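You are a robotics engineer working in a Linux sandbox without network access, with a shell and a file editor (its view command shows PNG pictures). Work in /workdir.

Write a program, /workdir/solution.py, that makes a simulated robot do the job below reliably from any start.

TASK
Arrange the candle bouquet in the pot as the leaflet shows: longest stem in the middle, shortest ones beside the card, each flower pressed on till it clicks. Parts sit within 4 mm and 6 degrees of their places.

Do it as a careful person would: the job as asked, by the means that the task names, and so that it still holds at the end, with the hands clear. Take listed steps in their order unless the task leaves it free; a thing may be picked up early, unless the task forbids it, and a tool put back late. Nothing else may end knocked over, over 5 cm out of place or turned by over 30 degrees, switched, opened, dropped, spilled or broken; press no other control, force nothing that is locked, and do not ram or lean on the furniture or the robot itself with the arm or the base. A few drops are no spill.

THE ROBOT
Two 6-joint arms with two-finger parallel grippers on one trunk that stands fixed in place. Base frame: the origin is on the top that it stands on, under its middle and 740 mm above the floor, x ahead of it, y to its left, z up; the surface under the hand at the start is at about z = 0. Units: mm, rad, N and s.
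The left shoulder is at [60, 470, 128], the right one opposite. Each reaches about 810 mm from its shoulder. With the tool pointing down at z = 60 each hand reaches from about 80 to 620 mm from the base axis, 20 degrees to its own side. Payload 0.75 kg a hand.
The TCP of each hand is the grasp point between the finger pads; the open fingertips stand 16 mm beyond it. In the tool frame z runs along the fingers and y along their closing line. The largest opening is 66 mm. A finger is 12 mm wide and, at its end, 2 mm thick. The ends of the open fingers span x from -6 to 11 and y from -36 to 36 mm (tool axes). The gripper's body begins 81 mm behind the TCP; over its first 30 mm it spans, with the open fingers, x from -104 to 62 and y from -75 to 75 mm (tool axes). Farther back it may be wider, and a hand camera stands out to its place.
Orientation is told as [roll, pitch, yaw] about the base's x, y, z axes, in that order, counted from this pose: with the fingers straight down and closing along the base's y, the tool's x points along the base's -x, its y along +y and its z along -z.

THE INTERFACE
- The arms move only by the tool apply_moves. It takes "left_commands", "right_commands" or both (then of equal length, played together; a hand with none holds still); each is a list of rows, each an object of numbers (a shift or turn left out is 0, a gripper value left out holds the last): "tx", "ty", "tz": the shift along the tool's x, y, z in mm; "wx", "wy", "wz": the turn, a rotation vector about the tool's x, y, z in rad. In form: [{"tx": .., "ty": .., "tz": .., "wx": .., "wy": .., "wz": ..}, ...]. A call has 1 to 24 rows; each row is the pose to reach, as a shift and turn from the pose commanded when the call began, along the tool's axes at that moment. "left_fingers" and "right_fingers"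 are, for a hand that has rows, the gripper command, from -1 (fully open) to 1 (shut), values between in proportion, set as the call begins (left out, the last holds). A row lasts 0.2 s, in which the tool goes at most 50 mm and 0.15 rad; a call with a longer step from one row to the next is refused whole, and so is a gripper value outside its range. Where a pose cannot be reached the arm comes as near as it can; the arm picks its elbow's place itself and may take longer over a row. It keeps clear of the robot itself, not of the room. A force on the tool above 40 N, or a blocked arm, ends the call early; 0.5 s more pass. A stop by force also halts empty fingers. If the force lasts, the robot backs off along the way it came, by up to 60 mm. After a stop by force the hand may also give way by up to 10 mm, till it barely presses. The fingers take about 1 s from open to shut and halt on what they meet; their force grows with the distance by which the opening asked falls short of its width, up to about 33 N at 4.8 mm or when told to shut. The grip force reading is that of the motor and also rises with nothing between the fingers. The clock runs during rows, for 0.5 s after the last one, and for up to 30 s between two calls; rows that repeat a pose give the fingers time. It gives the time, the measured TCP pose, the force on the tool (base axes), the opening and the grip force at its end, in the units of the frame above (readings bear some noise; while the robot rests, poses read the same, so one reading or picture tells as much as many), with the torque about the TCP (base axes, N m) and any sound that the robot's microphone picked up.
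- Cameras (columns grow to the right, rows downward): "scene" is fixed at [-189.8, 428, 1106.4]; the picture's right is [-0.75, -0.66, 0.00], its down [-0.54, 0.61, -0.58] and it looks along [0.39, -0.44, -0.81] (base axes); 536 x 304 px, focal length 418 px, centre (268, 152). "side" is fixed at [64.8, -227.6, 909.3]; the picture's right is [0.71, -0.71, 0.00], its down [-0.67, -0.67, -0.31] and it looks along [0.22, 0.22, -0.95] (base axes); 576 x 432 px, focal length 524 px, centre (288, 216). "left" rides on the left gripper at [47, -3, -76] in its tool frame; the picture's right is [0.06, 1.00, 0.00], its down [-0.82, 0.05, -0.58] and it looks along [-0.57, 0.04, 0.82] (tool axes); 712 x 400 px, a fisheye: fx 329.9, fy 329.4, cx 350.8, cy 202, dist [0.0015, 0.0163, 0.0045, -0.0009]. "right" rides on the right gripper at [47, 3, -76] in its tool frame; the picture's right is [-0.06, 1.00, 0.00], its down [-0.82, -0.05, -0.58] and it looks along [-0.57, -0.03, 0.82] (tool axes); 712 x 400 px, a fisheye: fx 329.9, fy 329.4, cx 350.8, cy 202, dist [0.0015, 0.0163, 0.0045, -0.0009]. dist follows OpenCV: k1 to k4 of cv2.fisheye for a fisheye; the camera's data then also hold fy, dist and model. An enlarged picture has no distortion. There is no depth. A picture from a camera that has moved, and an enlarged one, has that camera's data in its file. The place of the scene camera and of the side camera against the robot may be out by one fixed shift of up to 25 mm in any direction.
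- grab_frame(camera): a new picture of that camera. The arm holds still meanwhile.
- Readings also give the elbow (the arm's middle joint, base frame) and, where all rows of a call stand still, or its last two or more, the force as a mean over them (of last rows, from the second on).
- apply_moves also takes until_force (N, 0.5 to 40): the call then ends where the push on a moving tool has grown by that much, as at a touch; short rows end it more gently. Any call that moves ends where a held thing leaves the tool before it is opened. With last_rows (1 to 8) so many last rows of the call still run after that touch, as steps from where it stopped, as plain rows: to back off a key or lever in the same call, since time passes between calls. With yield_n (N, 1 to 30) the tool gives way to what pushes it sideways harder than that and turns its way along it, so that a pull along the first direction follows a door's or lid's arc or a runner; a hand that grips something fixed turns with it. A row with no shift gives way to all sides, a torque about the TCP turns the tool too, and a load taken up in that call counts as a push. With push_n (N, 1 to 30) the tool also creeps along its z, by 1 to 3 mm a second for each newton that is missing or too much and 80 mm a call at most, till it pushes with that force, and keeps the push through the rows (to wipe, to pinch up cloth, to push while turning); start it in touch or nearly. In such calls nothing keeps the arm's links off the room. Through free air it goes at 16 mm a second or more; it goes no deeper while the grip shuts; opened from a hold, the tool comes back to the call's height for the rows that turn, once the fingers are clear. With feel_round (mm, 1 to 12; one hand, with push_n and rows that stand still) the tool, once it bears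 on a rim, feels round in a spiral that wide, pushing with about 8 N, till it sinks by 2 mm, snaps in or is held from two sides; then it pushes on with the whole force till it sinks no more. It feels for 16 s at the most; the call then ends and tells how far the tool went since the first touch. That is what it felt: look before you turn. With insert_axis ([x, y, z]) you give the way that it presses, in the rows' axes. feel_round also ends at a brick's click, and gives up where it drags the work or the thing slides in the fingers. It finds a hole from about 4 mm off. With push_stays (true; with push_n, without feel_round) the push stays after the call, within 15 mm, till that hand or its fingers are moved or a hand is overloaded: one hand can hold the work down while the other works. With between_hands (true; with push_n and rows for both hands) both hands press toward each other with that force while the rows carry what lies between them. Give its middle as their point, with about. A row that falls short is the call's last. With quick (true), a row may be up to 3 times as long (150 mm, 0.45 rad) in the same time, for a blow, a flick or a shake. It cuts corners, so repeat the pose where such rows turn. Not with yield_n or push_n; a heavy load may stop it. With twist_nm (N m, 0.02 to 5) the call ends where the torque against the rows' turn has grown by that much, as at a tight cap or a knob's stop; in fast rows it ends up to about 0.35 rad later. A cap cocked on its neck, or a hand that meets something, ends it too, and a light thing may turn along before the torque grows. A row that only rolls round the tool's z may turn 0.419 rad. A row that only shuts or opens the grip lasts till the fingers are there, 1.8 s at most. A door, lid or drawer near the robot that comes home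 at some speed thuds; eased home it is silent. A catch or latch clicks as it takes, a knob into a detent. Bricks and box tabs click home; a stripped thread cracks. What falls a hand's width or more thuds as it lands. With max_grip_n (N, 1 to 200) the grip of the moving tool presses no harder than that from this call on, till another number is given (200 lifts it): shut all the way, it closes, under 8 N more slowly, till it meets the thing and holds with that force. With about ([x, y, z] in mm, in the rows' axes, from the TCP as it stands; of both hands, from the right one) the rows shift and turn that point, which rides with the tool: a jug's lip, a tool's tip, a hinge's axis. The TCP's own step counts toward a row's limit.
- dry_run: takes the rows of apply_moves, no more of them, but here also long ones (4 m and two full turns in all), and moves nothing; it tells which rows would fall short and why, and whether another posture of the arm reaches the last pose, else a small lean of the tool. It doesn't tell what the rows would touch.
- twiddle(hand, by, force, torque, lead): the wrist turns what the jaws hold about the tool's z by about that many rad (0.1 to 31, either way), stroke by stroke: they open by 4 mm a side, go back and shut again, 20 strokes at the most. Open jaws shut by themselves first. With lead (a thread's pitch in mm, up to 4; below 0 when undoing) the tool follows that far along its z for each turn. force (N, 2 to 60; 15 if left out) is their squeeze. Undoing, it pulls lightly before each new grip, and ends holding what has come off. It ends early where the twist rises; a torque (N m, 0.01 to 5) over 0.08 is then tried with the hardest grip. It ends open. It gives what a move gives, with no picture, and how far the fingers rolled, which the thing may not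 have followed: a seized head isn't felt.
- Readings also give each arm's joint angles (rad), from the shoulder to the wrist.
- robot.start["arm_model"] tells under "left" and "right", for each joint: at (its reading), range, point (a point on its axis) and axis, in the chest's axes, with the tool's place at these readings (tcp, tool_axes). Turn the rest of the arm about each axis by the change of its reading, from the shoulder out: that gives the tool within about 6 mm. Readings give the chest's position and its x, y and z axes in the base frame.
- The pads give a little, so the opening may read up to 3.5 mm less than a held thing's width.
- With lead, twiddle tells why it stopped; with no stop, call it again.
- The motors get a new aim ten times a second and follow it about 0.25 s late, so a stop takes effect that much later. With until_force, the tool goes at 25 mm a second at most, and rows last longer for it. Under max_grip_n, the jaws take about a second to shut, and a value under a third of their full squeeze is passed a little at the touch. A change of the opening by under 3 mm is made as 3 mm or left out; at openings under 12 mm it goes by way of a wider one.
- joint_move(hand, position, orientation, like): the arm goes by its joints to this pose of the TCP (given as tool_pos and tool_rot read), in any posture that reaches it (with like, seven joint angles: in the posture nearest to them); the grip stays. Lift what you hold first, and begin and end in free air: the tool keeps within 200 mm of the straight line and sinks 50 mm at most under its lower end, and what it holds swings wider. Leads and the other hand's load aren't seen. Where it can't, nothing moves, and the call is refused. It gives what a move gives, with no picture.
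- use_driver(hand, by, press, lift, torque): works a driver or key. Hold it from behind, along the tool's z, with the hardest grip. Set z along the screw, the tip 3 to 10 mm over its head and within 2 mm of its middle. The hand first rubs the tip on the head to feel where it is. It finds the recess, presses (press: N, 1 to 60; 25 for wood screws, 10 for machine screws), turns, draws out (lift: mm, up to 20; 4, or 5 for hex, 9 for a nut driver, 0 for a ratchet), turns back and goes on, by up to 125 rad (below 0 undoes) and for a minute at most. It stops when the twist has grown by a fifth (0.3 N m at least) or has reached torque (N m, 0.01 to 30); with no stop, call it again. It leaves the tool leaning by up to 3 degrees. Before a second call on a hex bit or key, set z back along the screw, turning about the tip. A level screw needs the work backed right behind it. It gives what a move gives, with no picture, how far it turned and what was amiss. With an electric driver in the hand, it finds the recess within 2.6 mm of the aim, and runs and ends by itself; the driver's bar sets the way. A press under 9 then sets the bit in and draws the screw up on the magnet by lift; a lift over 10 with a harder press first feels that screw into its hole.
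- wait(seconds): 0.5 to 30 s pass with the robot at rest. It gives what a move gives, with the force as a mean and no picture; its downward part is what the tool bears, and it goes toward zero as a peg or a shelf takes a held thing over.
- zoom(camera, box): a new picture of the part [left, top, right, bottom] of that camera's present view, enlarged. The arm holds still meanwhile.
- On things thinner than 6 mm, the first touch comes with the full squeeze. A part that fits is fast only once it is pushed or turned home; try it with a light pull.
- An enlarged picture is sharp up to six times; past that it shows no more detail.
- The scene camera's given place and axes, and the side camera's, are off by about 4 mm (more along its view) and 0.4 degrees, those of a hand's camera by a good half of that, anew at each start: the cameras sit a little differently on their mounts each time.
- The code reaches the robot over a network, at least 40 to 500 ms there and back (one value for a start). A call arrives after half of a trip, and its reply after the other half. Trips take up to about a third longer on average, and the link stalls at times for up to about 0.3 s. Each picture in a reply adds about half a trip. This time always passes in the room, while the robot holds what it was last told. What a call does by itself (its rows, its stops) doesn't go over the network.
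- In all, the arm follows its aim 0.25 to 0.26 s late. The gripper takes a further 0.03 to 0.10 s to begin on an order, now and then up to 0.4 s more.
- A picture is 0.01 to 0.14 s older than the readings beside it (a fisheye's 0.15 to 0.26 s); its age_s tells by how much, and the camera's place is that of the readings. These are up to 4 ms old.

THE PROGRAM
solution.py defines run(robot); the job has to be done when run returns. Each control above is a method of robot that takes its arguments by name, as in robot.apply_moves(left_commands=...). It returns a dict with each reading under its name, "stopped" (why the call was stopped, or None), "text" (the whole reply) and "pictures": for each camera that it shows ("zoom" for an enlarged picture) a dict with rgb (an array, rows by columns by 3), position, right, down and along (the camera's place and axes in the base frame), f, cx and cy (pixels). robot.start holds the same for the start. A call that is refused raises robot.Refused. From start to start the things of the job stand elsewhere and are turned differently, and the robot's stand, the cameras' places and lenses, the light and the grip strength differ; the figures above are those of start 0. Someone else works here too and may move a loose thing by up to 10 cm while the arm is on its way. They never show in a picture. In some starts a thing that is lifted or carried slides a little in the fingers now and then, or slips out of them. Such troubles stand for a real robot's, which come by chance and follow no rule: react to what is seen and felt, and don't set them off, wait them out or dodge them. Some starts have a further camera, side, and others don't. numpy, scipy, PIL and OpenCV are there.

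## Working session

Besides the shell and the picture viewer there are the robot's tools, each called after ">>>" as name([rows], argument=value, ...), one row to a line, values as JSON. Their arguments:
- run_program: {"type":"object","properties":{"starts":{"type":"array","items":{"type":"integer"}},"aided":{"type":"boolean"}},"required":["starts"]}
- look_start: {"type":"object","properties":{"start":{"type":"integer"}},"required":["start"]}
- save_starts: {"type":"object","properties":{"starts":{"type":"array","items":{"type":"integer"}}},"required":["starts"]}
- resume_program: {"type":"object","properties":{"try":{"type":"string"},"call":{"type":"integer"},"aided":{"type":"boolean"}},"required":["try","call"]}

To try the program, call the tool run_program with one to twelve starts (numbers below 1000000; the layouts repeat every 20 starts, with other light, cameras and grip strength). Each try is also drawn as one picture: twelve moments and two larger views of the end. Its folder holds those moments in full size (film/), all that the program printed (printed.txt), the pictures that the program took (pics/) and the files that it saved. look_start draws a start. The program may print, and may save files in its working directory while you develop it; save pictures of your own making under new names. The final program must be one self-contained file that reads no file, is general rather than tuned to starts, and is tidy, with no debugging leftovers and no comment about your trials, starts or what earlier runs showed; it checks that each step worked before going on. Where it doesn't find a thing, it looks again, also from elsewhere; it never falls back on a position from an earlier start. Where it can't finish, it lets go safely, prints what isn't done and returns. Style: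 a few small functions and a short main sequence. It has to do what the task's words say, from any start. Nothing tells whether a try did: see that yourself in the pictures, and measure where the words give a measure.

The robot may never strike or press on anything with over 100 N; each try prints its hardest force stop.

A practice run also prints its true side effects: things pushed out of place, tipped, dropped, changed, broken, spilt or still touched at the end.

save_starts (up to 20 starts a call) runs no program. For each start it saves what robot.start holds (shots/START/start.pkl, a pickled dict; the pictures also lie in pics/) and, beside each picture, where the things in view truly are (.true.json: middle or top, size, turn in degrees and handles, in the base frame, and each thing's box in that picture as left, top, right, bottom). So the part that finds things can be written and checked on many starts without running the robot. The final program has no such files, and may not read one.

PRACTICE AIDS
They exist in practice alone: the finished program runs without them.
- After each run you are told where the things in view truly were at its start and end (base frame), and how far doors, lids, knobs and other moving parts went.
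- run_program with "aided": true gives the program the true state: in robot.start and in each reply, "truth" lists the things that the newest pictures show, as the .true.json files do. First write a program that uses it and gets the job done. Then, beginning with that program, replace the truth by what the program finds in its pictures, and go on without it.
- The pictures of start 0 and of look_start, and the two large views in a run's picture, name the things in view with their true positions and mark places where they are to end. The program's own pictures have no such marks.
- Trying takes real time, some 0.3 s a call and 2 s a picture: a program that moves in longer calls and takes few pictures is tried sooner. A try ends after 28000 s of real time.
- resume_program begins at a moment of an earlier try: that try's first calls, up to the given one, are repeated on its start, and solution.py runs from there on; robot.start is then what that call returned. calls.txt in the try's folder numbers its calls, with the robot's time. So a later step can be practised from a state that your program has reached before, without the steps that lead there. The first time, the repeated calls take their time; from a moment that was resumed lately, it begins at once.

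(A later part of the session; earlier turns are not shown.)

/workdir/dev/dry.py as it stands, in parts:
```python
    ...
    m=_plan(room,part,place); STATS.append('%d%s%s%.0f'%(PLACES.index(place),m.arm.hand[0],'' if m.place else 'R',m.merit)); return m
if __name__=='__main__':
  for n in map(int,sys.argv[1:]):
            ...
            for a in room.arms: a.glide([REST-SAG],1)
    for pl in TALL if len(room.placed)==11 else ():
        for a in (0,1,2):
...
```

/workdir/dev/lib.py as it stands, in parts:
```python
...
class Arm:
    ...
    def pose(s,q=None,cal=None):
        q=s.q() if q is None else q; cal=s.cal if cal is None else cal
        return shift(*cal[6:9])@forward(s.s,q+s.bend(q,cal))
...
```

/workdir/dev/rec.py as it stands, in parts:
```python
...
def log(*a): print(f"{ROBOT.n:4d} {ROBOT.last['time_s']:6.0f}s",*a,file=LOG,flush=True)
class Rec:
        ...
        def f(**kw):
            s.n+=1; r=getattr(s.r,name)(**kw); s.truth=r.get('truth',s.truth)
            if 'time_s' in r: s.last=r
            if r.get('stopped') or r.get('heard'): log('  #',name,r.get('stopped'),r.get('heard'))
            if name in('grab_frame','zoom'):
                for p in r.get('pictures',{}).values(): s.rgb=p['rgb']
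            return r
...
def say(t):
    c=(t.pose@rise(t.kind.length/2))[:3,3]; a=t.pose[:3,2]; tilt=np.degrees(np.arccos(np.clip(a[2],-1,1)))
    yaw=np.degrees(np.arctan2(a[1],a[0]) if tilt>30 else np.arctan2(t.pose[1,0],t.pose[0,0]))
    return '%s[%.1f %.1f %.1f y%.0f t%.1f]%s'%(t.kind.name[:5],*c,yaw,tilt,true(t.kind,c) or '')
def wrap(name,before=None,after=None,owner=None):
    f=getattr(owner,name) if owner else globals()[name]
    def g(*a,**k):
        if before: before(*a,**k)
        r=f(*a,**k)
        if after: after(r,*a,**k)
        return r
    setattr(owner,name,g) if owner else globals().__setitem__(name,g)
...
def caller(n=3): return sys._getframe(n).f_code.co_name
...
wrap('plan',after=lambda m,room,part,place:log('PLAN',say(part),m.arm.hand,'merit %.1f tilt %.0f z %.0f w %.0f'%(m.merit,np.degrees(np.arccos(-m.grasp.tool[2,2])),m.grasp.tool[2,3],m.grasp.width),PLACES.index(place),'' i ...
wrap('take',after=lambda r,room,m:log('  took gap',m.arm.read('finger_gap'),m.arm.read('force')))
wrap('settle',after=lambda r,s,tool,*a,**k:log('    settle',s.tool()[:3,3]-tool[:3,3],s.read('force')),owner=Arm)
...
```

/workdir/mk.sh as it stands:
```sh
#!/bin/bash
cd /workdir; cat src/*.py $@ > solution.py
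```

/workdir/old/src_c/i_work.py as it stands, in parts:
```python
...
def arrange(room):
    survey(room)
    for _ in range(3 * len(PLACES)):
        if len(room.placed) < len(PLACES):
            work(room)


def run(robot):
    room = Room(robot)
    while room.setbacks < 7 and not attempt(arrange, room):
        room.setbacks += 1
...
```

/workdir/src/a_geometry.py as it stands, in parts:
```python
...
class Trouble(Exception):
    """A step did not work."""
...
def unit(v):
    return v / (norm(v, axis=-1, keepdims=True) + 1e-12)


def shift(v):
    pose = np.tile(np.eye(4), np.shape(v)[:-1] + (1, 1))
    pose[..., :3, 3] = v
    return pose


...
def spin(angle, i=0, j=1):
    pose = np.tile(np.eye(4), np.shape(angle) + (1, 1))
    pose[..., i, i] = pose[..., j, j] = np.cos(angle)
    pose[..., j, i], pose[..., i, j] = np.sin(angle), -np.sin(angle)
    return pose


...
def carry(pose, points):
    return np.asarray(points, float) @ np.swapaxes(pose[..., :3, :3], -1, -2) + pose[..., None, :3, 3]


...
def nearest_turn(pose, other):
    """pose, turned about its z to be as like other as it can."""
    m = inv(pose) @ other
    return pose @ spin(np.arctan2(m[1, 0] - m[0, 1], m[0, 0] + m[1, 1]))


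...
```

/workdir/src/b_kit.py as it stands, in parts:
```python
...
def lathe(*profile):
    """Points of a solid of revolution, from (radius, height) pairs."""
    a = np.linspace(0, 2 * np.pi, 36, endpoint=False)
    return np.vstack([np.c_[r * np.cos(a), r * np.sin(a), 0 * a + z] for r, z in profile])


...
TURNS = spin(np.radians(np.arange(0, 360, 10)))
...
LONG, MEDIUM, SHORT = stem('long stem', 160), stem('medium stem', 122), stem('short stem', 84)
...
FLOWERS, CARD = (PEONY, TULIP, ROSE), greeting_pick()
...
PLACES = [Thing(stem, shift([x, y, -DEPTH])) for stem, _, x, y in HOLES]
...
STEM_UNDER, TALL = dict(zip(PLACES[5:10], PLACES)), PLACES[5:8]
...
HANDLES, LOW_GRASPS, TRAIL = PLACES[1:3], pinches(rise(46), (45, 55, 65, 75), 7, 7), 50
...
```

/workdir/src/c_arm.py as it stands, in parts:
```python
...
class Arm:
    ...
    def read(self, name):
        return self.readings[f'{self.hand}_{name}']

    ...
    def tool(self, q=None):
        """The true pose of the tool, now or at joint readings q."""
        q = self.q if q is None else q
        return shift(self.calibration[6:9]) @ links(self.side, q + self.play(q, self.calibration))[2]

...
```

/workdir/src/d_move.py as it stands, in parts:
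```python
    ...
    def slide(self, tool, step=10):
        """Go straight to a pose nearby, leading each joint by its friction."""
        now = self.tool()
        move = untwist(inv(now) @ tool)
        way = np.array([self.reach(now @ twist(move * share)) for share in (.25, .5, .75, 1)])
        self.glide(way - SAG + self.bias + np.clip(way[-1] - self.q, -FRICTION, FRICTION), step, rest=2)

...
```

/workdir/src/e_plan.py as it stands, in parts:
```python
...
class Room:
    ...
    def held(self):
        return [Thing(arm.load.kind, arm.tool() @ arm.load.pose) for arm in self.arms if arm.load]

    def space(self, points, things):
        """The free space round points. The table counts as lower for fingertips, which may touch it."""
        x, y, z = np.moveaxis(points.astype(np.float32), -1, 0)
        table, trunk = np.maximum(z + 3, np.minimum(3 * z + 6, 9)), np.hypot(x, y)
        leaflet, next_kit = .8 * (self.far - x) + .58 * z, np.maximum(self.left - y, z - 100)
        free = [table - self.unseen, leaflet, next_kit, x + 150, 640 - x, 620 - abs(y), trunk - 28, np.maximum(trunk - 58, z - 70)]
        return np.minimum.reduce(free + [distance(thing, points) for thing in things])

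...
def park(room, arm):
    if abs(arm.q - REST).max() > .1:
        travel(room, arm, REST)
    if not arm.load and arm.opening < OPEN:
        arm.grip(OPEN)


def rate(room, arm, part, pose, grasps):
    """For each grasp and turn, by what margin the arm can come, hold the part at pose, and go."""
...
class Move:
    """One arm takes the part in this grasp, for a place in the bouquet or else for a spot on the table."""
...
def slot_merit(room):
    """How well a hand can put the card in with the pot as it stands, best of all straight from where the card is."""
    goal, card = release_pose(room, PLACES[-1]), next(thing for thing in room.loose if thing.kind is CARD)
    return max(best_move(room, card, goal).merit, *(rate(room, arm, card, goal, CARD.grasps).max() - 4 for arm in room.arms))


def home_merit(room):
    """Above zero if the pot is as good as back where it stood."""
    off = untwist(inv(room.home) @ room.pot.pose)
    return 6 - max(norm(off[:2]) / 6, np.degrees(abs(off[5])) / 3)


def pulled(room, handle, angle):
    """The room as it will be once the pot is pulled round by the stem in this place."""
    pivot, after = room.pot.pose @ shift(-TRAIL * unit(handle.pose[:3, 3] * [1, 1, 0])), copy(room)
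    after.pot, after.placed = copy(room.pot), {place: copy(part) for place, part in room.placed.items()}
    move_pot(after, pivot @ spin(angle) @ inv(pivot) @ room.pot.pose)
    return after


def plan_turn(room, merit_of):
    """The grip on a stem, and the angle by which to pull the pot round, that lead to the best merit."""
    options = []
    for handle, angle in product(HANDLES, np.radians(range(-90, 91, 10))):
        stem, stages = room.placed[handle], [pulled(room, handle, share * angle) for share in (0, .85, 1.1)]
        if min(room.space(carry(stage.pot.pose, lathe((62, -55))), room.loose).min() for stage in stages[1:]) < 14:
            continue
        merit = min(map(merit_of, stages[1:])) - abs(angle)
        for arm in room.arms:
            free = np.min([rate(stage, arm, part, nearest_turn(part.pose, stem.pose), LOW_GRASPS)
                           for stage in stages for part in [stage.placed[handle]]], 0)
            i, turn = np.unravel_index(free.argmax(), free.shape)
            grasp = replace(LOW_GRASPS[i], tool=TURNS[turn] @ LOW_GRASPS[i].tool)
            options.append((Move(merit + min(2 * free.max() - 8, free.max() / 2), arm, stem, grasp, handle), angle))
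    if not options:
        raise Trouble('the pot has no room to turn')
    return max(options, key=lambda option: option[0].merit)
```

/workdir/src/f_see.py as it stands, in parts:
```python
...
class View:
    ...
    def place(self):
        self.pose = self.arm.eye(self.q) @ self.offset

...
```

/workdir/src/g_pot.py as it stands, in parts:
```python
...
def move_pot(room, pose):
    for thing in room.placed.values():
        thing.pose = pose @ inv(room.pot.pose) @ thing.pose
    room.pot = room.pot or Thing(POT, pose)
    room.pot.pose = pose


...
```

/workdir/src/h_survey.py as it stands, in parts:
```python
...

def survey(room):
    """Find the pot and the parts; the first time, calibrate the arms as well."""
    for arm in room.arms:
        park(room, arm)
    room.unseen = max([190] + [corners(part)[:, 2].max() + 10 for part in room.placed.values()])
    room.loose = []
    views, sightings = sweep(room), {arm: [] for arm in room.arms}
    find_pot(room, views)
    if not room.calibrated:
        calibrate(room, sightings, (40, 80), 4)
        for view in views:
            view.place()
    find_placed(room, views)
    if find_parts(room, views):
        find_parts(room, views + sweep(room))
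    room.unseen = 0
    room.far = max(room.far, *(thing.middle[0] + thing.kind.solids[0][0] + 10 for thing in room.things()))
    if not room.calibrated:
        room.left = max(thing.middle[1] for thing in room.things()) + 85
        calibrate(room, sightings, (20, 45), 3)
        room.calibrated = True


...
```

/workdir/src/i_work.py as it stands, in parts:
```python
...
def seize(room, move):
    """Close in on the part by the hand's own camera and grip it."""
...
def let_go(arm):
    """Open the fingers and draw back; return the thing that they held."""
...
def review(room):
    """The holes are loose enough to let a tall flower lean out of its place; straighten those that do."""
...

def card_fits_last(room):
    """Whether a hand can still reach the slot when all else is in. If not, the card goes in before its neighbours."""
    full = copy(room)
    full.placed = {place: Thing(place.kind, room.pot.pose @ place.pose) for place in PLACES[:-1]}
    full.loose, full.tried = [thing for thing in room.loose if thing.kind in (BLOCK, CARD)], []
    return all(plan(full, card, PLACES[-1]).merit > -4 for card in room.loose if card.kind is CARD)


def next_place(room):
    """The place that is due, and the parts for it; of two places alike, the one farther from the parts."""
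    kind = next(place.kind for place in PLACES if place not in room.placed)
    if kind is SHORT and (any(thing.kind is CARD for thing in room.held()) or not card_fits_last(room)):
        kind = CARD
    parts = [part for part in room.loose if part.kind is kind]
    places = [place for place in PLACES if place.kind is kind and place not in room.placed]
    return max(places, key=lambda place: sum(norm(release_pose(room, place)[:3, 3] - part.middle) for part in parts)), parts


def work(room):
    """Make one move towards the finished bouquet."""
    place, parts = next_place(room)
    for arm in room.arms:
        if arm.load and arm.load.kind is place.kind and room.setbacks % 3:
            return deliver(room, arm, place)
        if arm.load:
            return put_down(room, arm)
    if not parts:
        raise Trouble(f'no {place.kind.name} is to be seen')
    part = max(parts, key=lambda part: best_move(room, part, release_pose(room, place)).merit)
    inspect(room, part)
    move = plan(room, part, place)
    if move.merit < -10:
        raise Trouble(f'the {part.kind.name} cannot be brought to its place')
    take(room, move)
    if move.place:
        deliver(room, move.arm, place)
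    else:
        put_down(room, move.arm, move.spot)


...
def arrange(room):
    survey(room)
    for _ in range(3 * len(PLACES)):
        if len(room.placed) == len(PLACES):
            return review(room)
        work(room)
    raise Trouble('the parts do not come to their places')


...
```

```bash
cd /workdir && python3 - <<'EOF'
p='src/e_plan.py'; s=open(p).read()
a=s.index('def pulled(')
s=s[:a]+'''def pulled(room, handle, angle):
    """The room as it will be once the pot is pulled round by the stem in this place."""
    pivot, after = room.pot.pose @ shift(-TRAIL * unit(handle.pose[:3, 3] * [1, 1, 0])), copy(room)
    after.pot, after.placed = copy(room.pot), {place: copy(part) for place, part in room.placed.items()}
    move_pot(after, pivot @ spin(angle) @ inv(pivot) @ room.pot.pose)
    return after


def plan_turn(room, merit_of):
    """The grip on a stem, and the angle by which to pull the pot round, that lead to the best merit."""
    options, now = [], merit_of(room)
    for handle, angle in product(HANDLES, np.radians(range(-90, 91, 10))):
        stem, stages = room.placed[handle], [pulled(room, handle, share * angle) for share in (0, .85, 1.1)]
        merit = min(map(merit_of, stages[1:])) - abs(angle)
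        elbowroom = min(room.space(carry(stage.pot.pose, lathe((62, -55))), room.loose).min() for stage in stages[1:])
        for arm in room.arms if merit > now and elbowroom > 14 else ():
            free = np.min([rate(stage, arm, part, nearest_turn(part.pose, stem.pose), LOW_GRASPS)
                           for stage in stages for part in [stage.placed[handle]]], 0)
            i, turn = np.unravel_index(free.argmax(), free.shape)
            grasp = replace(LOW_GRASPS[i], tool=TURNS[turn] @ LOW_GRASPS[i].tool)
            if free.max() > 2:
                options.append((Move(merit + min(2 * free.max() - 8, free.max() / 2), arm, stem, grasp, handle), angle))
    if not options:
        raise Trouble('the pot cannot be turned')
    return max(options, key=lambda option: option[0].merit)


'''
open(p,'w').write(s)
p='src/i_work.py'; s=open(p).read()
a=s.index('def card_fits_last('); b=s.index('def next_place(')
s=s[:a]+'''def turn_pot(room, merit_of):
    """Pull the pot round by one of its stems, and find it anew."""
    move, angle = plan_turn(room, merit_of)
    if room.home is None:
        room.home = room.pot.pose
    seize(room, move)
    hold = shift(-move.part.middle) @ move.arm.tool()
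    for _ in range(8):
        move_pot(room, pulled(room, move.place, angle / 8).pot.pose)
        move.arm.slide(shift(move.part.middle) @ hold, 4)
    let_go(move.arm)
    survey(room)


'''+s[b:]
s=s.replace('''    if kind is SHORT and (any(thing.kind is CARD for thing in room.held()) or not card_fits_last(room)):
        kind = CARD
''','')
s=s.replace('''        raise Trouble(f'no {place.kind.name} is to be seen')
''','''        raise Trouble(f'no {place.kind.name} is to be seen')
    if place.kind is CARD and slot_merit(room) < 0:
        return turn_pot(room, slot_merit)
''')
s=s.replace('''        if len(room.placed) == len(PLACES):
            return review(room)
        work(room)
''','''        if len(room.placed) < len(PLACES):
            work(room)
        elif room.home is not None and home_merit(room) < 0:
            turn_pot(room, home_merit)
        else:
            return review(room)
''')
open(p,'w').write(s)
p='dev/rec.py'; s=open(p).read()
s=s.replace("wrap('take',","""wrap('plan_turn',after=lambda r,room,f:log('PLAN TURN',f.__name__,'%.1f'%f(room),r[0].arm.hand,PLACES.index(r[0].place),'angle %.0f merit %.1f'%(np.degrees(r[1]),r[0].merit),say(room.pot),'->',say(pulled(room,r[0].place,r[1]).pot)))
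wrap('slide',after=lambda r,s,tool,*a:caller()=='turn_pot' and log('    drag',s.tool()[:3,3]-tool[:3,3],s.read('force'),s.read('finger_gap')),owner=Arm)
wrap('take',""")
open(p,'w').write(s)
p='dev/dry.py'; s=open(p).read()
s=s.replace("if __name__=='__main__':","""def survey(room):
    for a in room.arms: park(room,a)
    STATS.append('turned')
if __name__=='__main__':""").replace("    for pl in TALL if len","    if room.home is not None: turn_pot(room,home_merit); STATS.append('home %.1f'%home_merit(room))\n    for pl in TALL if len")
open(p,'w').write(s)
EOF
(python3 dev/dry.py 11 6 & python3 dev/dry.py 15 4; wait) 2>&1 | cut -c1-250
```

```text
15 11 cpu 87 0l8 2r9 1l8 4r7 3l5 5r8 6l7 7r8 8l7 9r7 turned 10l6 turned home 6.0 s s s s s s s s s
11 11 cpu 94 0l8 2l9 1l8 4l7 3l7 5r8 6l8 7r8 8l8 9r8 turned 10l6 turned home 6.0 s s s s s s s s s
4 11 cpu 79 0l8 1l9 2l8 3r4 4l7 5r8 6l7 7l8 8r8 9r8 10lR4 10r5 s s s s s s s s s
6 11 cpu 77 0l8 1r8 2l7 3l5 4l5 5r8 7l6 6r8 9l8 8r8 10l6 s s s s s s s s s
```

```bash
cd /workdir && ./mk.sh dev/rec.py && python3 -c "import ast;ast.parse(open('solution.py').read())" && df -h /workdir | tail -1 && du -sh runs
```

```text
/dev/vda        252G  5.2G   77G   7% /
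3.7G	runs
```

>>> run_program(starts=[31,55,26,28,33,39], aided=true)

```text
start 31: the program ran to its end; ended at 2139 s after 1467 calls; force stops 0; side effects: none; picture: runs/023_start31/film.png
truly, at the start (base frame, mm): terracotta pot middle [307.0, 71.0, 38.0], turned 75.0 degrees; long flower stem middle [334.0, 286.0, 86.0], turned -74.0 degrees; medium flower stem middle [351.0, 230.0, 67.0], turned -74.0 degrees; medium flower stem middle [277.0, 267.0, 67.0], turned -74.0 degrees; short flower stem middle [293.0, 213.0, 48.0], turned -74.0 degrees; short flower stem middle [220.0, 251.0, 48.0], turned -74.0 degrees; greeting pick middle [235.0, 197.0, 38.0], turned -74.0 degrees; pink peony candle middle [412.0, -53.0, 20.0], turned 66.0 degrees; purple tulip candle middle [320.0, -68.0, 23.0], turned -95.0 degrees; purple tulip candle middle [238.0, -161.0, 17.0], turned -65.0 degrees; yellow rose candle middle [205.0, -59.0, 19.0], turned 79.0 degrees; yellow rose candle middle [124.0, -105.0, 19.0], turned 95.0 degrees; stem block middle [285.0, 240.0, 14.0], turned -74.0 degrees; brass-footed wick middle [230.0, 425.0, 45.0], turned -90.0 degrees; yellow wax layer middle [320.0, 440.0, 8.0], turned -90.0 degrees; pink wax layer middle [405.0, 440.0, 7.0], turned -90.0 degrees
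truly, at the end (base frame, mm): terracotta pot middle [308.0, 44.0, 38.0], turned 88.0 degrees; long flower stem middle [304.0, 45.0, 125.0], turned 77.0 degrees; medium flower stem middle [275.0, 11.0, 106.0], turned 84.0 degrees; medium flower stem middle [276.0, 79.0, 106.0], turned -10.0 degrees; short flower stem middle [329.0, 81.0, 87.0], turned -13.0 degrees; short flower stem middle [326.0, 6.0, 87.0], turned 146.0 degrees; greeting pick middle [353.0, 43.0, 77.0], turned 88.0 degrees; pink peony candle middle [304.0, 45.0, 215.0], turned 143.0 degrees; purple tulip candle middle [275.0, 11.0, 180.0], turned -153.0 degrees; purple tulip candle middle [276.0, 79.0, 180.0], turned 101.0 degrees; yellow rose candle middle [329.0, 81.0, 139.0], turned -31.0 degrees; yellow rose candle middle [326.0, 6.0, 139.0], turned 74.0 degrees; brass-footed wick middle [230.0, 425.0, 45.0], turned -90.0 degrees; yellow wax layer middle [320.0, 440.0, 8.0], turned -90.0 degrees; pink wax layer middle [405.0, 440.0, 7.0], turned -90.0 degrees; stem block middle [282.0, 243.0, 14.0], turned -73.0 degrees
Trouble: the tulip is not where it was.
The bouquet is finished.

start 55: the program ran to its end; ended at 2334 s after 1359 calls; force stops 0; side effects: none; picture: runs/023_start55/film.png
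truly, at the start (base frame, mm): terracotta pot middle [448.0, 10.0, 38.0], turned 97.0 degrees; long flower stem middle [299.0, 83.0, 86.0], turned -84.0 degrees; medium flower stem middle [306.0, 25.0, 67.0], turned -84.0 degrees; medium flower stem middle [240.0, 74.0, 67.0], turned -84.0 degrees; short flower stem middle [246.0, 18.0, 48.0], turned -84.0 degrees; short flower stem middle [180.0, 68.0, 48.0], turned -84.0 degrees; greeting pick middle [186.0, 12.0, 38.0], turned -84.0 degrees; pink peony candle middle [480.0, -142.0, 20.0], turned 143.0 degrees; purple tulip candle middle [396.0, -118.0, 23.0], turned -116.0 degrees; purple tulip candle middle [354.0, -208.0, 17.0], turned 162.0 degrees; yellow rose candle middle [272.0, -152.0, 19.0], turned 40.0 degrees; yellow rose candle middle [168.0, -232.0, 19.0], turned -75.0 degrees; stem block middle [243.0, 46.0, 14.0], turned -84.0 degrees; brass-footed wick middle [280.0, 375.0, 45.0], turned -90.0 degrees; leaflet middle [644.0, 42.0, 133.0], turned -92.0 degrees; yellow wax layer middle [370.0, 390.0, 8.0], turned -90.0 degrees
truly, at the end (base frame, mm): terracotta pot middle [451.0, 9.0, 38.0], turned 111.0 degrees; long flower stem middle [446.0, 8.0, 125.0], turned 78.0 degrees; medium flower stem middle [433.0, -33.0, 106.0], turned -92.0 degrees; medium flower stem middle [409.0, 30.0, 106.0], turned 64.0 degrees; short flower stem middle [483.0, -19.0, 87.0], turned -126.0 degrees; short flower stem middle [457.0, 52.0, 87.0], turned 11.0 degrees; greeting pick middle [494.0, 25.0, 77.0], turned -70.0 degrees; pink peony candle middle [445.0, 9.0, 215.0], turned 125.0 degrees; purple tulip candle middle [409.0, 30.0, 180.0], turned -99.0 degrees; purple tulip candle middle [433.0, -33.0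, 180.0], turned -88.0 degrees; yellow rose candle middle [457.0, 52.0, 139.0], turned -16.0 degrees; yellow rose candle middle [483.0, -19.0, 139.0], turned -88.0 degrees; brass-footed wick middle [280.0, 375.0, 45.0], turned -90.0 degrees; brass-footed wick middle [280.0, 445.0, 45.0], turned -90.0 degrees; yellow wax layer middle [370.0, 390.0, 8.0], turned -90.0 degrees; pink wax layer middle [455.0, 390.0, 7.0], turned -90.0 degrees
The bouquet is finished.

start 26: the program ran to its end; ended at 1665 s after 1191 calls; force stops 0; side effects: none; picture: runs/023_start26/film.png
truly, at the start (base frame, mm): terracotta pot middle [297.0, -27.0, 38.0], turned -97.0 degrees; long flower stem middle [428.0, 167.0, 86.0], turned -105.0 degrees; medium flower stem middle [413.0, 111.0, 67.0], turned -105.0 degrees; medium flower stem middle [370.0, 181.0, 67.0], turned -105.0 degrees; short flower stem middle [355.0, 127.0, 48.0], turned -105.0 degrees; short flower stem middle [312.0, 196.0, 48.0], turned -105.0 degrees; greeting pick middle [297.0, 142.0, 38.0], turned -105.0 degrees; pink peony candle middle [430.0, -152.0, 20.0], turned -24.0 degrees; purple tulip candle middle [353.0, -179.0, 17.0], turned 106.0 degrees; purple tulip candle middle [269.0, -164.0, 17.0], turned 105.0 degrees; yellow rose candle middle [93.0, -88.0, 19.0], turned 84.0 degrees; yellow rose candle middle [107.0, -148.0, 19.0], turned 76.0 degrees; stem block middle [362.0, 154.0, 14.0], turned -105.0 degrees; brass-footed wick middle [230.0, 325.0, 45.0], turned -90.0 degrees; yellow wax layer middle [320.0, 340.0, 8.0], turned -90.0 degrees; pink wax layer middle [405.0, 340.0, 7.0], turned -90.0 degrees
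truly, at the end (base frame, mm): terracotta pot middle [297.0, -27.0, 38.0], turned -97.0 degrees; long flower stem middle [301.0, -28.0, 125.0], turned 25.0 degrees; medium flower stem middle [325.0, -65.0, 106.0], turned -88.0 degrees; medium flower stem middle [334.0, 3.0, 106.0], turned -104.0 degrees; short flower stem middle [282.0, 13.0, 87.0], turned -2.0 degrees; short flower stem middle [272.0, -62.0, 87.0], turned 44.0 degrees; greeting pick middle [251.0, -21.0, 77.0], turned 83.0 degrees; pink peony candle middle [301.0, -28.0, 215.0], turned 1.0 degrees; purple tulip candle middle [325.0, -65.0, 180.0], turned -61.0 degrees; purple tulip candle middle [334.0, 3.0, 180.0], turned 155.0 degrees; yellow rose candle middle [271.0, -63.0, 139.0], turned -32.0 degrees; yellow rose candle middle [282.0, 13.0, 139.0], turned 128.0 degrees; brass-footed wick middle [230.0, 395.0, 45.0], turned -90.0 degrees; yellow wax layer middle [320.0, 340.0, 8.0], turned -90.0 degrees; brass-footed wick middle [230.0, 325.0, 45.0], turned -90.0 degrees; pink wax layer middle [405.0, 340.0, 7.0], turned -90.0 degrees
The bouquet is finished.

start 28: the program ran to its end; ended at 1473 s after 1041 calls; force stops 0; side effects: none; picture: runs/023_start28/film.png
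truly, at the start (base frame, mm): terracotta pot middle [278.0, 66.0, 38.0], turned -99.0 degrees; long flower stem middle [451.0, 259.0, 86.0], turned -90.0 degrees; medium flower stem middle [451.0, 201.0, 67.0], turned -90.0 degrees; medium flower stem middle [391.0, 257.0, 67.0], turned -90.0 degrees; short flower stem middle [391.0, 201.0, 48.0], turned -90.0 degrees; short flower stem middle [331.0, 256.0, 48.0], turned -90.0 degrees; greeting pick middle [331.0, 200.0, 38.0], turned -90.0 degrees; pink peony candle middle [376.0, -60.0, 20.0], turned 25.0 degrees; purple tulip candle middle [273.0, -51.0, 17.0], turned -136.0 degrees; purple tulip candle middle [321.0, -154.0, 17.0], turned 93.0 degrees; yellow rose candle middle [153.0, 53.0, 19.0], turned -28.0 degrees; yellow rose candle middle [122.0, -108.0, 19.0], turned 161.0 degrees; stem block middle [391.0, 229.0, 14.0], turned -90.0 degrees; brass-footed wick middle [230.0, 425.0, 45.0], turned -90.0 degrees; yellow wax layer middle [320.0, 440.0, 8.0], turned -90.0 degrees; leaflet middle [598.0, 115.0, 133.0], turned -89.0 degrees
truly, at the end (base frame, mm): terracotta pot middle [278.0, 65.0, 38.0], turned -99.0 degrees; long flower stem middle [281.0, 64.0, 125.0], turned -125.0 degrees; medium flower stem middle [304.0, 26.0, 106.0], turned 49.0 degrees; medium flower stem middle [315.0, 93.0, 106.0], turned -81.0 degrees; short flower stem middle [264.0, 106.0, 87.0], turned -67.0 degrees; short flower stem middle [251.0, 30.0, 87.0], turned -86.0 degrees; greeting pick middle [232.0, 73.0, 77.0], turned 81.0 degrees; pink peony candle middle [281.0, 64.0, 215.0], turned -22.0 degrees; purple tulip candle middle [315.0, 93.0, 180.0], turned 61.0 degrees; purple tulip candle middle [304.0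, 26.0, 180.0], turned -66.0 degrees; yellow rose candle middle [251.0, 28.0, 139.0], turned 4.0 degrees; yellow rose candle middle [264.0, 106.0, 139.0], turned -124.0 degrees; brass-footed wick middle [230.0, 425.0, 45.0], turned -90.0 degrees; yellow wax layer middle [320.0, 440.0, 8.0], turned -90.0 degrees; pink wax layer middle [405.0, 440.0, 7.0], turned -90.0 degrees; brass-footed wick middle [230.0, 495.0, 45.0], turned -90.0 degrees
The bouquet is finished.

start 33: the program ran to its end; ended at 1772 s after 1230 calls; force stops 0; side effects: none; picture: runs/023_start33/film.png
truly, at the start (base frame, mm): terracotta pot middle [293.0, -82.0, 38.0], turned -85.0 degrees; long flower stem middle [364.0, 109.0, 86.0], turned -81.0 degrees; medium flower stem middle [373.0, 51.0, 67.0], turned -81.0 degrees; medium flower stem middle [305.0, 98.0, 67.0], turned -81.0 degrees; short flower stem middle [313.0, 42.0, 48.0], turned -81.0 degrees; short flower stem middle [246.0, 89.0, 48.0], turned -81.0 degrees; greeting pick middle [254.0, 33.0, 38.0], turned -81.0 degrees; pink peony candle middle [402.0, -177.0, 20.0], turned -6.0 degrees; purple tulip candle middle [253.0, -222.0, 23.0], turned -81.0 degrees; purple tulip candle middle [410.0, -306.0, 17.0], turned -173.0 degrees; yellow rose candle middle [176.0, -148.0, 19.0], turned -179.0 degrees; yellow rose candle middle [158.0, -261.0, 19.0], turned -160.0 degrees; stem block middle [309.0, 70.0, 14.0], turned -81.0 degrees; leaflet middle [579.0, 39.0, 133.0], turned -86.0 degrees; yellow wax layer middle [320.0, 290.0, 8.0], turned -90.0 degrees; brass-footed wick middle [230.0, 275.0, 45.0], turned -90.0 degrees
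truly, at the end (base frame, mm): terracotta pot middle [293.0, -82.0, 38.0], turned -86.0 degrees; long flower stem middle [297.0, -82.0, 125.0], turned -52.0 degrees; medium flower stem middle [327.0, -113.0, 106.0], turned -68.0 degrees; medium flower stem middle [322.0, -46.0, 106.0], turned -75.0 degrees; short flower stem middle [270.0, -46.0, 87.0], turned 24.0 degrees; short flower stem middle [275.0, -121.0, 87.0], turned -97.0 degrees; greeting pick middle [247.0, -86.0, 77.0], turned -85.0 degrees; pink peony candle middle [297.0, -82.0, 215.0], turned 115.0 degrees; purple tulip candle middle [322.0, -46.0, 180.0], turned -63.0 degrees; purple tulip candle middle [328.0, -114.0, 180.0], turned -126.0 degrees; yellow rose candle middle [270.0, -46.0, 139.0], turned 157.0 degrees; yellow rose candle middle [273.0, -119.0, 139.0], turned 84.0 degrees; brass-footed wick middle [230.0, 345.0, 45.0], turned -90.0 degrees; yellow wax layer middle [320.0, 290.0, 8.0], turned -90.0 degrees; wax strawberry middle [225.0, 435.0, 16.0], turned -90.0 degrees; brass-footed wick middle [230.0, 275.0, 45.0], turned -90.0 degrees
Trouble: the tulip is not where it was.
The bouquet is finished.

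start 39: the program ran to its end; ended at 2098 s after 1152 calls; force stops 0; side effects: none; picture: runs/023_start39/film.png
truly, at the start (base frame, mm): terracotta pot middle [310.0, -22.0, 38.0], turned -76.0 degrees; long flower stem middle [438.0, 181.0, 86.0], turned -80.0 degrees; medium flower stem middle [448.0, 124.0, 67.0], turned -80.0 degrees; medium flower stem middle [379.0, 168.0, 67.0], turned -80.0 degrees; short flower stem middle [389.0, 113.0, 48.0], turned -80.0 degrees; short flower stem middle [320.0, 157.0, 48.0], turned -80.0 degrees; greeting pick middle [330.0, 102.0, 38.0], turned -80.0 degrees; pink peony candle middle [444.0, -76.0, 20.0], turned 36.0 degrees; purple tulip candle middle [273.0, -172.0, 23.0], turned -129.0 degrees; purple tulip candle middle [421.0, -214.0, 17.0], turned 127.0 degrees; yellow rose candle middle [184.0, -129.0, 19.0], turned 31.0 degrees; yellow rose candle middle [323.0, -270.0, 19.0], turned -28.0 degrees; stem block middle [384.0, 140.0, 14.0], turned -80.0 degrees; brass-footed wick middle [230.0, 325.0, 45.0], turned -90.0 degrees; yellow wax layer middle [320.0, 340.0, 8.0], turned -90.0 degrees; pink wax layer middle [405.0, 340.0, 7.0], turned -90.0 degrees
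truly, at the end (base frame, mm): terracotta pot middle [310.0, -22.0, 38.0], turned -76.0 degrees; long flower stem middle [314.0, -22.0, 125.0], turned -85.0 degrees; medium flower stem middle [349.0, -48.0, 106.0], turned -90.0 degrees; medium flower stem middle [332.0, 18.0, 106.0], turned -42.0 degrees; short flower stem middle [281.0, 10.0, 87.0], turned 26.0 degrees; short flower stem middle [299.0, -65.0, 87.0], turned -64.0 degrees; greeting pick middle [265.0, -33.0, 77.0], turned 104.0 degrees; pink peony candle middle [314.0, -22.0, 215.0], turned 26.0 degrees; purple tulip candle middle [332.0, 18.0, 180.0], turned -176.0 degrees; purple tulip candle middle [349.0, -48.0, 180.0], turned -46.0 degrees; yellow rose candle middle [299.0, -65.0, 139.0], turned 85.0 degrees; yellow rose candle middle [281.0, 10.0, 139.0], turned -6.0 degrees; yellow wax layer middle [320.0, 340.0, 8.0], turned -90.0 degrees; brass-footed wick middle [230.0, 395.0, 45.0], turned -90.0 degrees; brass-footed wick middle [230.0, 325.0, 45.0], turned -90.0 degrees; pink wax layer middle [405.0, 340.0, 7.0], turned -90.0 degrees
Trouble: the peony is not where it was.
The bouquet is finished.
```

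```bash
cd /workdir && cp -r src old/src_e; for s in 31 55; do echo == $s; ./lg 023_start$s | tail -32; done
```

```text
== 31
906 CHECK 8 0.8 [ 0. -0.8 -0.2] true 0.7 t0
917 PLAN rose[125.8 -100.9 18.5 y-0 t0.0](124 -105 19 y95 t0) right merit 8.2 tilt 30 z 24 w 38 9 
974 # apply_moves None snap
997 CHECK 9 0.6 [-0.3 0.1 0.6] true 0.7 t0
997 PLAN TURN slot_merit -8.4 left 1 angle 70 merit 6.2 pot[307.4 75.2 75.0 y75 t0.0](307 71 38 y75 t0) -> pot[282.0 23.7 75.0 y14
1076 PLAN greet[231.6 203.2 36.6 y107 t1.8](233 199 38 y-73 t0) left merit 5.4 tilt 60 z 56 w 42 10 
1147 CHECK 10 0.3 [ 0.1 -0.2 -0.1] true 0.8 t0
1147 PLAN TURN home_merit -11.0 left 1 angle -50 merit 1.2 pot[285.1 17.6 75.0 y126 t0.0](284 12 38 y126 t0) -> pot[309.6 52.0 75.
1226 CHECK 5 5.1 [-4.9 0.1 -1.3] true 6.1 t2
1234 CHECK 6 4.0 [ 2.5 3. -1. ] true 4.1 t2
1242 CHECK 7 1.4 [-0. -1.4 -0.3] true 3.4 t2
1242 # STRAIGHTEN peony [-4.5 0.1 0. ]
1272 CHECK 5 4.7 [-1.7 4.3 -0.8] true 5.0 t2
1280 CHECK 6 4.3 [ 2.7 3.1 -1. ] true 4.1 t2
1286 CHECK 7 2.4 [ 0.5 -2.3 -0.5] true 3.4 t2
1286 # STRAIGHTEN peony [-2.5 3.9 0. ]
1315 CHECK 5 5.3 [-1.2 5.1 -1.1] true 5.3 t2
1322 CHECK 6 4.1 [ 2.9 2.7 -1.2] true 4.1 t2
1329 CHECK 7 3.7 [ 1.3 -3.3 -0.9] true 3.4 t2
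1329 # STRAIGHTEN peony [-2.4 5.4 0. ]
1361 CHECK 5 1.0 [-0.4 0.9 -0.3] true 0.5 t0
1368 CHECK 6 4.0 [ 2.6 2.9 -0.9] true 4.1 t2
1376 CHECK 7 3.7 [ 1.5 -3.2 -0.9] true 3.4 t2
1376 # STRAIGHTEN tulip [2.3 2.6 0. ]
1404 CHECK 5 1.6 [ 0.9 0.5 -1.2] true 0.5 t0
1412 CHECK 6 1.3 [-0.4 -0.3 -1.2] true 1.3 t0
1420 CHECK 7 3.5 [ 0.9 -3.2 -0.9] true 3.4 t2
1420 # STRAIGHTEN tulip [ 0.8 -2.9 0. ]
1451 CHECK 5 1.4 [ 0.8 0.6 -1. ] true 1.0 t0
1458 CHECK 6 1.4 [-0.3 -0.4 -1.3] true 1.3 t0
1465 CHECK 7 1.4 [ 0.8 -0.4 -1.1] true 0.5 t0
1467 END 11
== 55
742 # apply_moves None snap
762 CHECK 7 1.1 [-0.3 -0.2 -1. ] true 0.7 t0
774 PLAN rose[268.8 -155.9 18.5 y-3 t0.0](272 -152 19 y40 t0) left merit 7.2 tilt 40 z 19 w 38 8 
839 # apply_moves None snap
852 CHECK 8 0.6 [0.2 0.1 0.6] true 1.0 t0
863 PLAN rose[165.1 -235.4 18.5 y1 t0.0](168 -232 19 y-75 t0) right merit 6.7 tilt 60 z 23 w 38 9 
932 # apply_moves None snap
947 CHECK 9 0.6 [-0.1 -0.1 0.6] true 0.7 t0
947 PLAN TURN slot_merit -10.7 right 1 angle 80 merit 3.2 pot[445.7 4.9 75.0 y97 t0.0](448 9 38 y97 t0) -> pot[445.5 -59.4 75.0 y1
1027 PLAN greet[181.2 10.0 35.8 y95 t0.7](184 11 38 y-85 t0) left merit 4.1 tilt 40 z 57 w 42 10 
1096 CHECK 10 3.5 [ 3. -1.3 1.4] true 0.4 t0
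1096 PLAN TURN home_merit -16.3 right 1 angle -70 merit 0.7 pot[437.9 -59.8 75.0 y163 t0.0](440 -55 38 y164 t0) -> pot[446.2 -3.0 
1172 CHECK 5 5.0 [ 4.4 2.3 -0.7] true 6.2 t2
1180 CHECK 6 3.5 [ 3. 1.4 -1.1] true 4.4 t2
1187 CHECK 7 3.3 [ 0.6 -3.1 -0.8] true 3.3 t2
1187 # STRAIGHTEN peony [4. 2. 0.]
1217 CHECK 5 2.3 [ 2.1 -0.2 -1. ] true 1.9 t1
1224 CHECK 6 3.6 [ 3.1 1.5 -1.2] true 4.4 t2
1230 CHECK 7 3.3 [ 0.5 -3.1 -1. ] true 3.3 t2
1230 # STRAIGHTEN tulip [2.8 1.3 0. ]
1257 CHECK 5 4.3 [ 4.1 0.7 -0.7] true 5.0 t2
1264 CHECK 6 1.3 [-0.4 -0.2 -1.3] true 0.9 t0
1273 CHECK 7 3.3 [ 0.5 -3.2 -0.8] true 3.3 t2
1273 # STRAIGHTEN peony [4.6 1.1 0. ]
1301 CHECK 5 3.0 [ 2.7 0.9 -1. ] true 3.1 t1
1308 CHECK 6 1.0 [-0.2 0. -1. ] true 0.9 t0
1314 CHECK 7 3.4 [ 0.4 -3.3 -0.7] true 3.3 t2
1314 # STRAIGHTEN tulip [ 0.3 -3. 0. ]
1342 CHECK 5 3.0 [-2.6 1.2 -0.9] true 2.7 t1
1350 CHECK 6 1.1 [-0.4 -0.1 -1.1] true 0.9 t0
1358 CHECK 7 1.5 [-1. 0.8 -0.8] true 1.3 t0
1359 END 11
```

View /workdir/runs/023_start31/film.png

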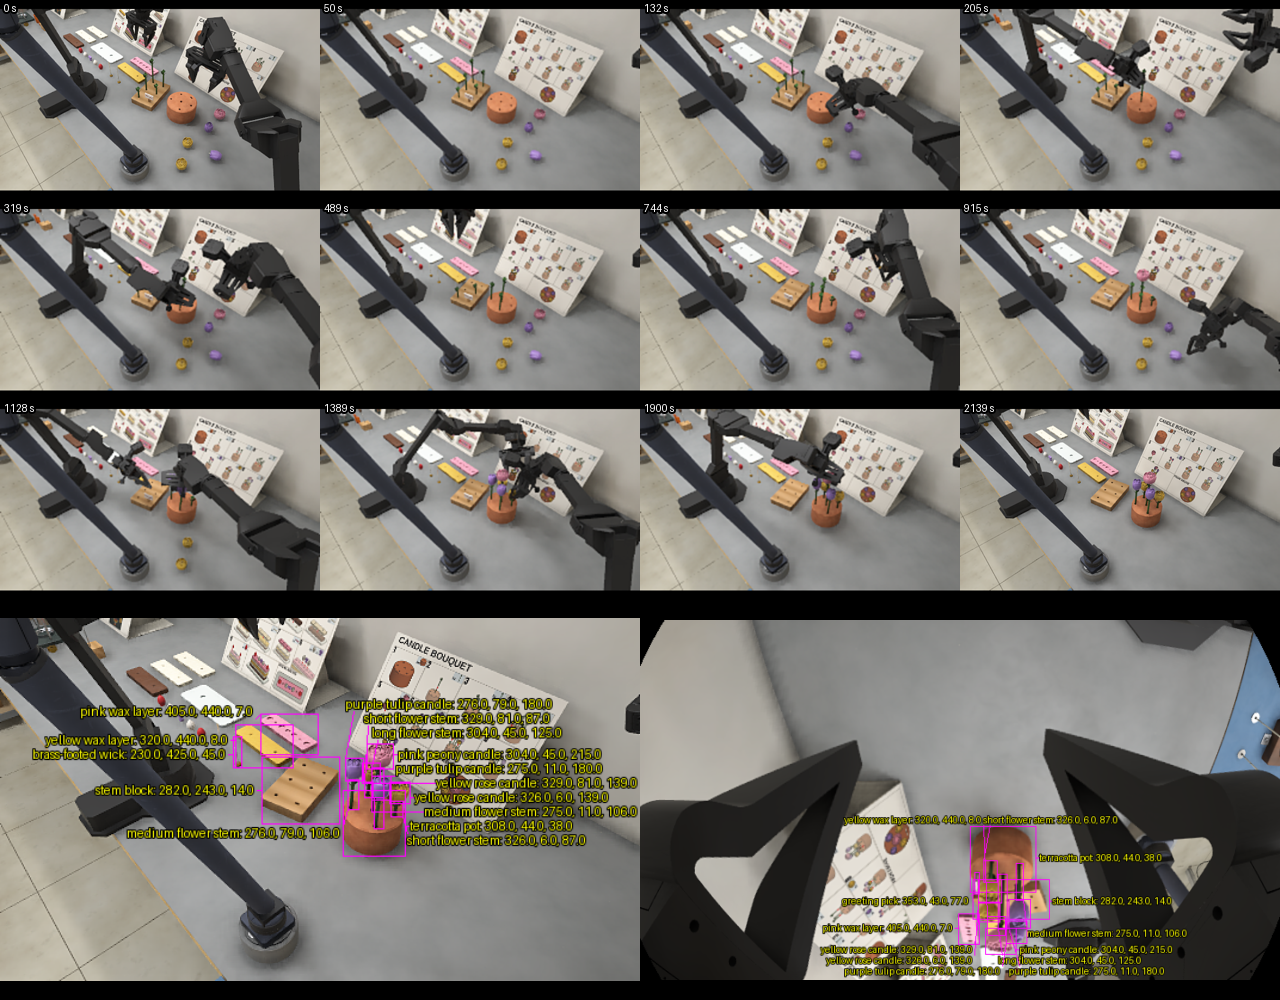

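```bash
cd /workdir && grep -h drag runs/023_start31/log.txt runs/023_start55/log.txt | awk 'NR%2==0' | sed -E 's/ +/ /g'; for s in 26 28 33 39; do echo == $s; ./lg 023_start$s | grep -v "snap" | grep -E "TROUBLE|#|RELAY|CHECK [5-7]|END|MISSING"; done; for s in 31 55; do echo == $s; ./lg 023_start$s | grep -E "TROUBLE|FEEL|RELAY|MISSING|thud"; done
```

```text
1015 1456s drag [4.2 4.2 0. ] [0.3, 7.4, 2.2] 5.5
1017 1462s drag [5.9 6. 0.1] [0.2, 10.3, 4.1] 5.5
1019 1467s drag [6.3 6.8 0.3] [-0.6, 11.3, 3.3] 5.5
1021 1472s drag [4. 5.3 0.3] [-1.7, 11.5, 6.2] 5.5
1168 1702s drag [-5.3 -7.2 4.8] [-0.7, -11.3, -3.8] 5.8
1170 1708s drag [-11.8 -8.6 5. ] [-2.4, -7.7, -2.6] 5.8
1172 1713s drag [-11.7 -10. 3.4] [-2.3, -9.0, -4.7] 5.8
1174 1718s drag [-6.3 -6.8 1.6] [-0.7, -7.1, -2.7] 5.8
 966 1643s drag [-3.4 4.4 0.9] [5.2, 12.4, -4.7] 5.2
 968 1649s drag [-8.1 9. 2.8] [2.8, 12.6, -4.4] 5.2
 970 1656s drag [-15.3 13.9 3.6] [-0.8, 11.0, -4.9] 5.2
 972 1662s drag [-14.2 13.9 0.8] [-1.1, 9.1, -5.1] 5.2
1113 1912s drag [ 6.6 -6.8 -0.3] [-3.8, -10.1, 3.2] 5.8
1115 1918s drag [ 6.4 -6.9 -0.2] [-3.9, -11.1, 3.0] 5.8
1117 1923s drag [ 3. -3.1 -0.3] [-3.3, -7.4, 3.3] 5.8
1119 1929s drag [-2.6 -0.8 -0.3] [-6.7, -10.5, 2.8] 5.8
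== 26
579 CHECK 5 2.7 [-0.3 2.3 -1.3] true 3.5 t1
593 PLAN tulip[268.0 -161.2 16.6 y-74 t89.9](269 -164 17 y105 t90) right merit 6.1 tilt 30 z 21 w 33 7 RELAY [120.2 143.1 1. ]
735 CHECK 7 1.4 [ 0.1 -0.5 -1.3] true 0.5 t0
831 CHECK 6 1.4 [ 0.3 -0.5 -1.3] true 0.7 t0
1128 CHECK 5 5.5 [-3. 4.3 -1.5] true 5.4 t2
1136 CHECK 6 1.6 [-0. -0.6 -1.5] true 0.7 t0
1144 CHECK 7 1.7 [ 0.3 0.2 -1.7] true 1.2 t0
1144 # STRAIGHTEN peony [-2.7 3.9 0. ]
1173 CHECK 5 3.1 [-2.2 -0.3 -2.1] true 0.7 t1
1181 CHECK 6 1.6 [ 0.3 -0.1 -1.6] true 0.7 t0
1189 CHECK 7 1.7 [ 0.4 0. -1.7] true 1.2 t0
1191 END 11
== 28
580 CHECK 5 1.2 [ 0.4 0.5 -1. ] true 1.2 t0
668 CHECK 7 1.4 [-0.1 -0.6 -1.3] true 0.8 t0
770 CHECK 6 1.6 [-0. -1. -1.3] true 1.4 t0
1022 CHECK 5 1.6 [-0.7 0.2 -1.4] true 1.1 t0
1030 CHECK 6 1.4 [ 0.6 -0.6 -1.2] true 0.7 t0
1039 CHECK 7 1.2 [ 0.3 -0.3 -1.2] true 0.8 t0
1041 END 11
== 33
567 CHECK 5 2.6 [-1.2 -2.1 -1.1] true 3.1 t1
662 CHECK 7 3.7 [-2.9 1.6 -1.5] true 4.6 t2
674 TROUBLE the tulip is not where it was ['attempt', 'arrange', 'work', 'inspect', 'watch']
810 CHECK 6 3.8 [ 2.3 -2.8 -1.3] true 3.7 t2
1078 CHECK 5 4.2 [-2.5 -3.2 -1.1] true 4.5 t2
1085 CHECK 6 3.6 [ 2.6 -2. -1.5] true 3.6 t2
1092 CHECK 7 3.8 [-2.7 2.4 -1.1] true 4.6 t2
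1092 # STRAIGHTEN peony [-2.2 -2.9 0. ]
1122 CHECK 5 1.9 [-0.4 -1.5 -1.1] true 1.4 t0
1129 CHECK 6 3.7 [ 2.8 -2. -1.4] true 3.6 t2
1138 CHECK 7 4.2 [-3.1 2.6 -1.1] true 4.6 t2
1138 # STRAIGHTEN tulip [-2.7 2.3 0. ]
1166 CHECK 5 1.4 [ 0.8 -0.8 -0.9] true 0.6 t0
1174 CHECK 6 4.0 [ 3.1 -2.2 -1.3] true 3.6 t2
1183 CHECK 7 1.4 [-0.6 -0.1 -1.2] true 0.8 t0
1183 # STRAIGHTEN tulip [ 2.8 -2. 0. ]
1212 CHECK 5 1.3 [ 0.5 -0.5 -1. ] true 0.6 t0
1220 CHECK 6 1.5 [ 0.7 -0.4 -1.3] true 0.9 t0
1228 CHECK 7 1.5 [ 0.5 -0.4 -1.3] true 0.8 t0
1230 END 11
== 39
506 TROUBLE the peony is not where it was ['attempt', 'arrange', 'work', 'inspect', 'watch']
644 CHECK 5 1.7 [-0.2 -1.1 -1.2] true 0.5 t0
745 CHECK 7 3.1 [ 2.8 -0.7 -1.1] true 3.2 t2
829 CHECK 6 1.6 [ 0.7 -0.6 -1.3] true 0.9 t0
1092 CHECK 5 1.4 [ 0.5 -0.2 -1.3] true 1.1 t0
1100 CHECK 6 1.4 [ 0.2 -0.5 -1.2] true 0.9 t0
1107 CHECK 7 4.3 [ 4. 1.2 -1.1] true 4.4 t2
1107 # STRAIGHTEN tulip [3.6 1.1 0. ]
1135 CHECK 5 1.5 [ 0.4 0.3 -1.4] true 1.1 t0
1142 CHECK 6 1.3 [ 0.3 -0.4 -1.3] true 0.9 t0
1150 CHECK 7 1.4 [ 0.4 0.6 -1.1] true 1.2 t0
1152 END 11
== 31
511 TROUBLE the tulip is not where it was ['attempt', 'arrange', 'work', 'inspect', 'watch']
== 55
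```

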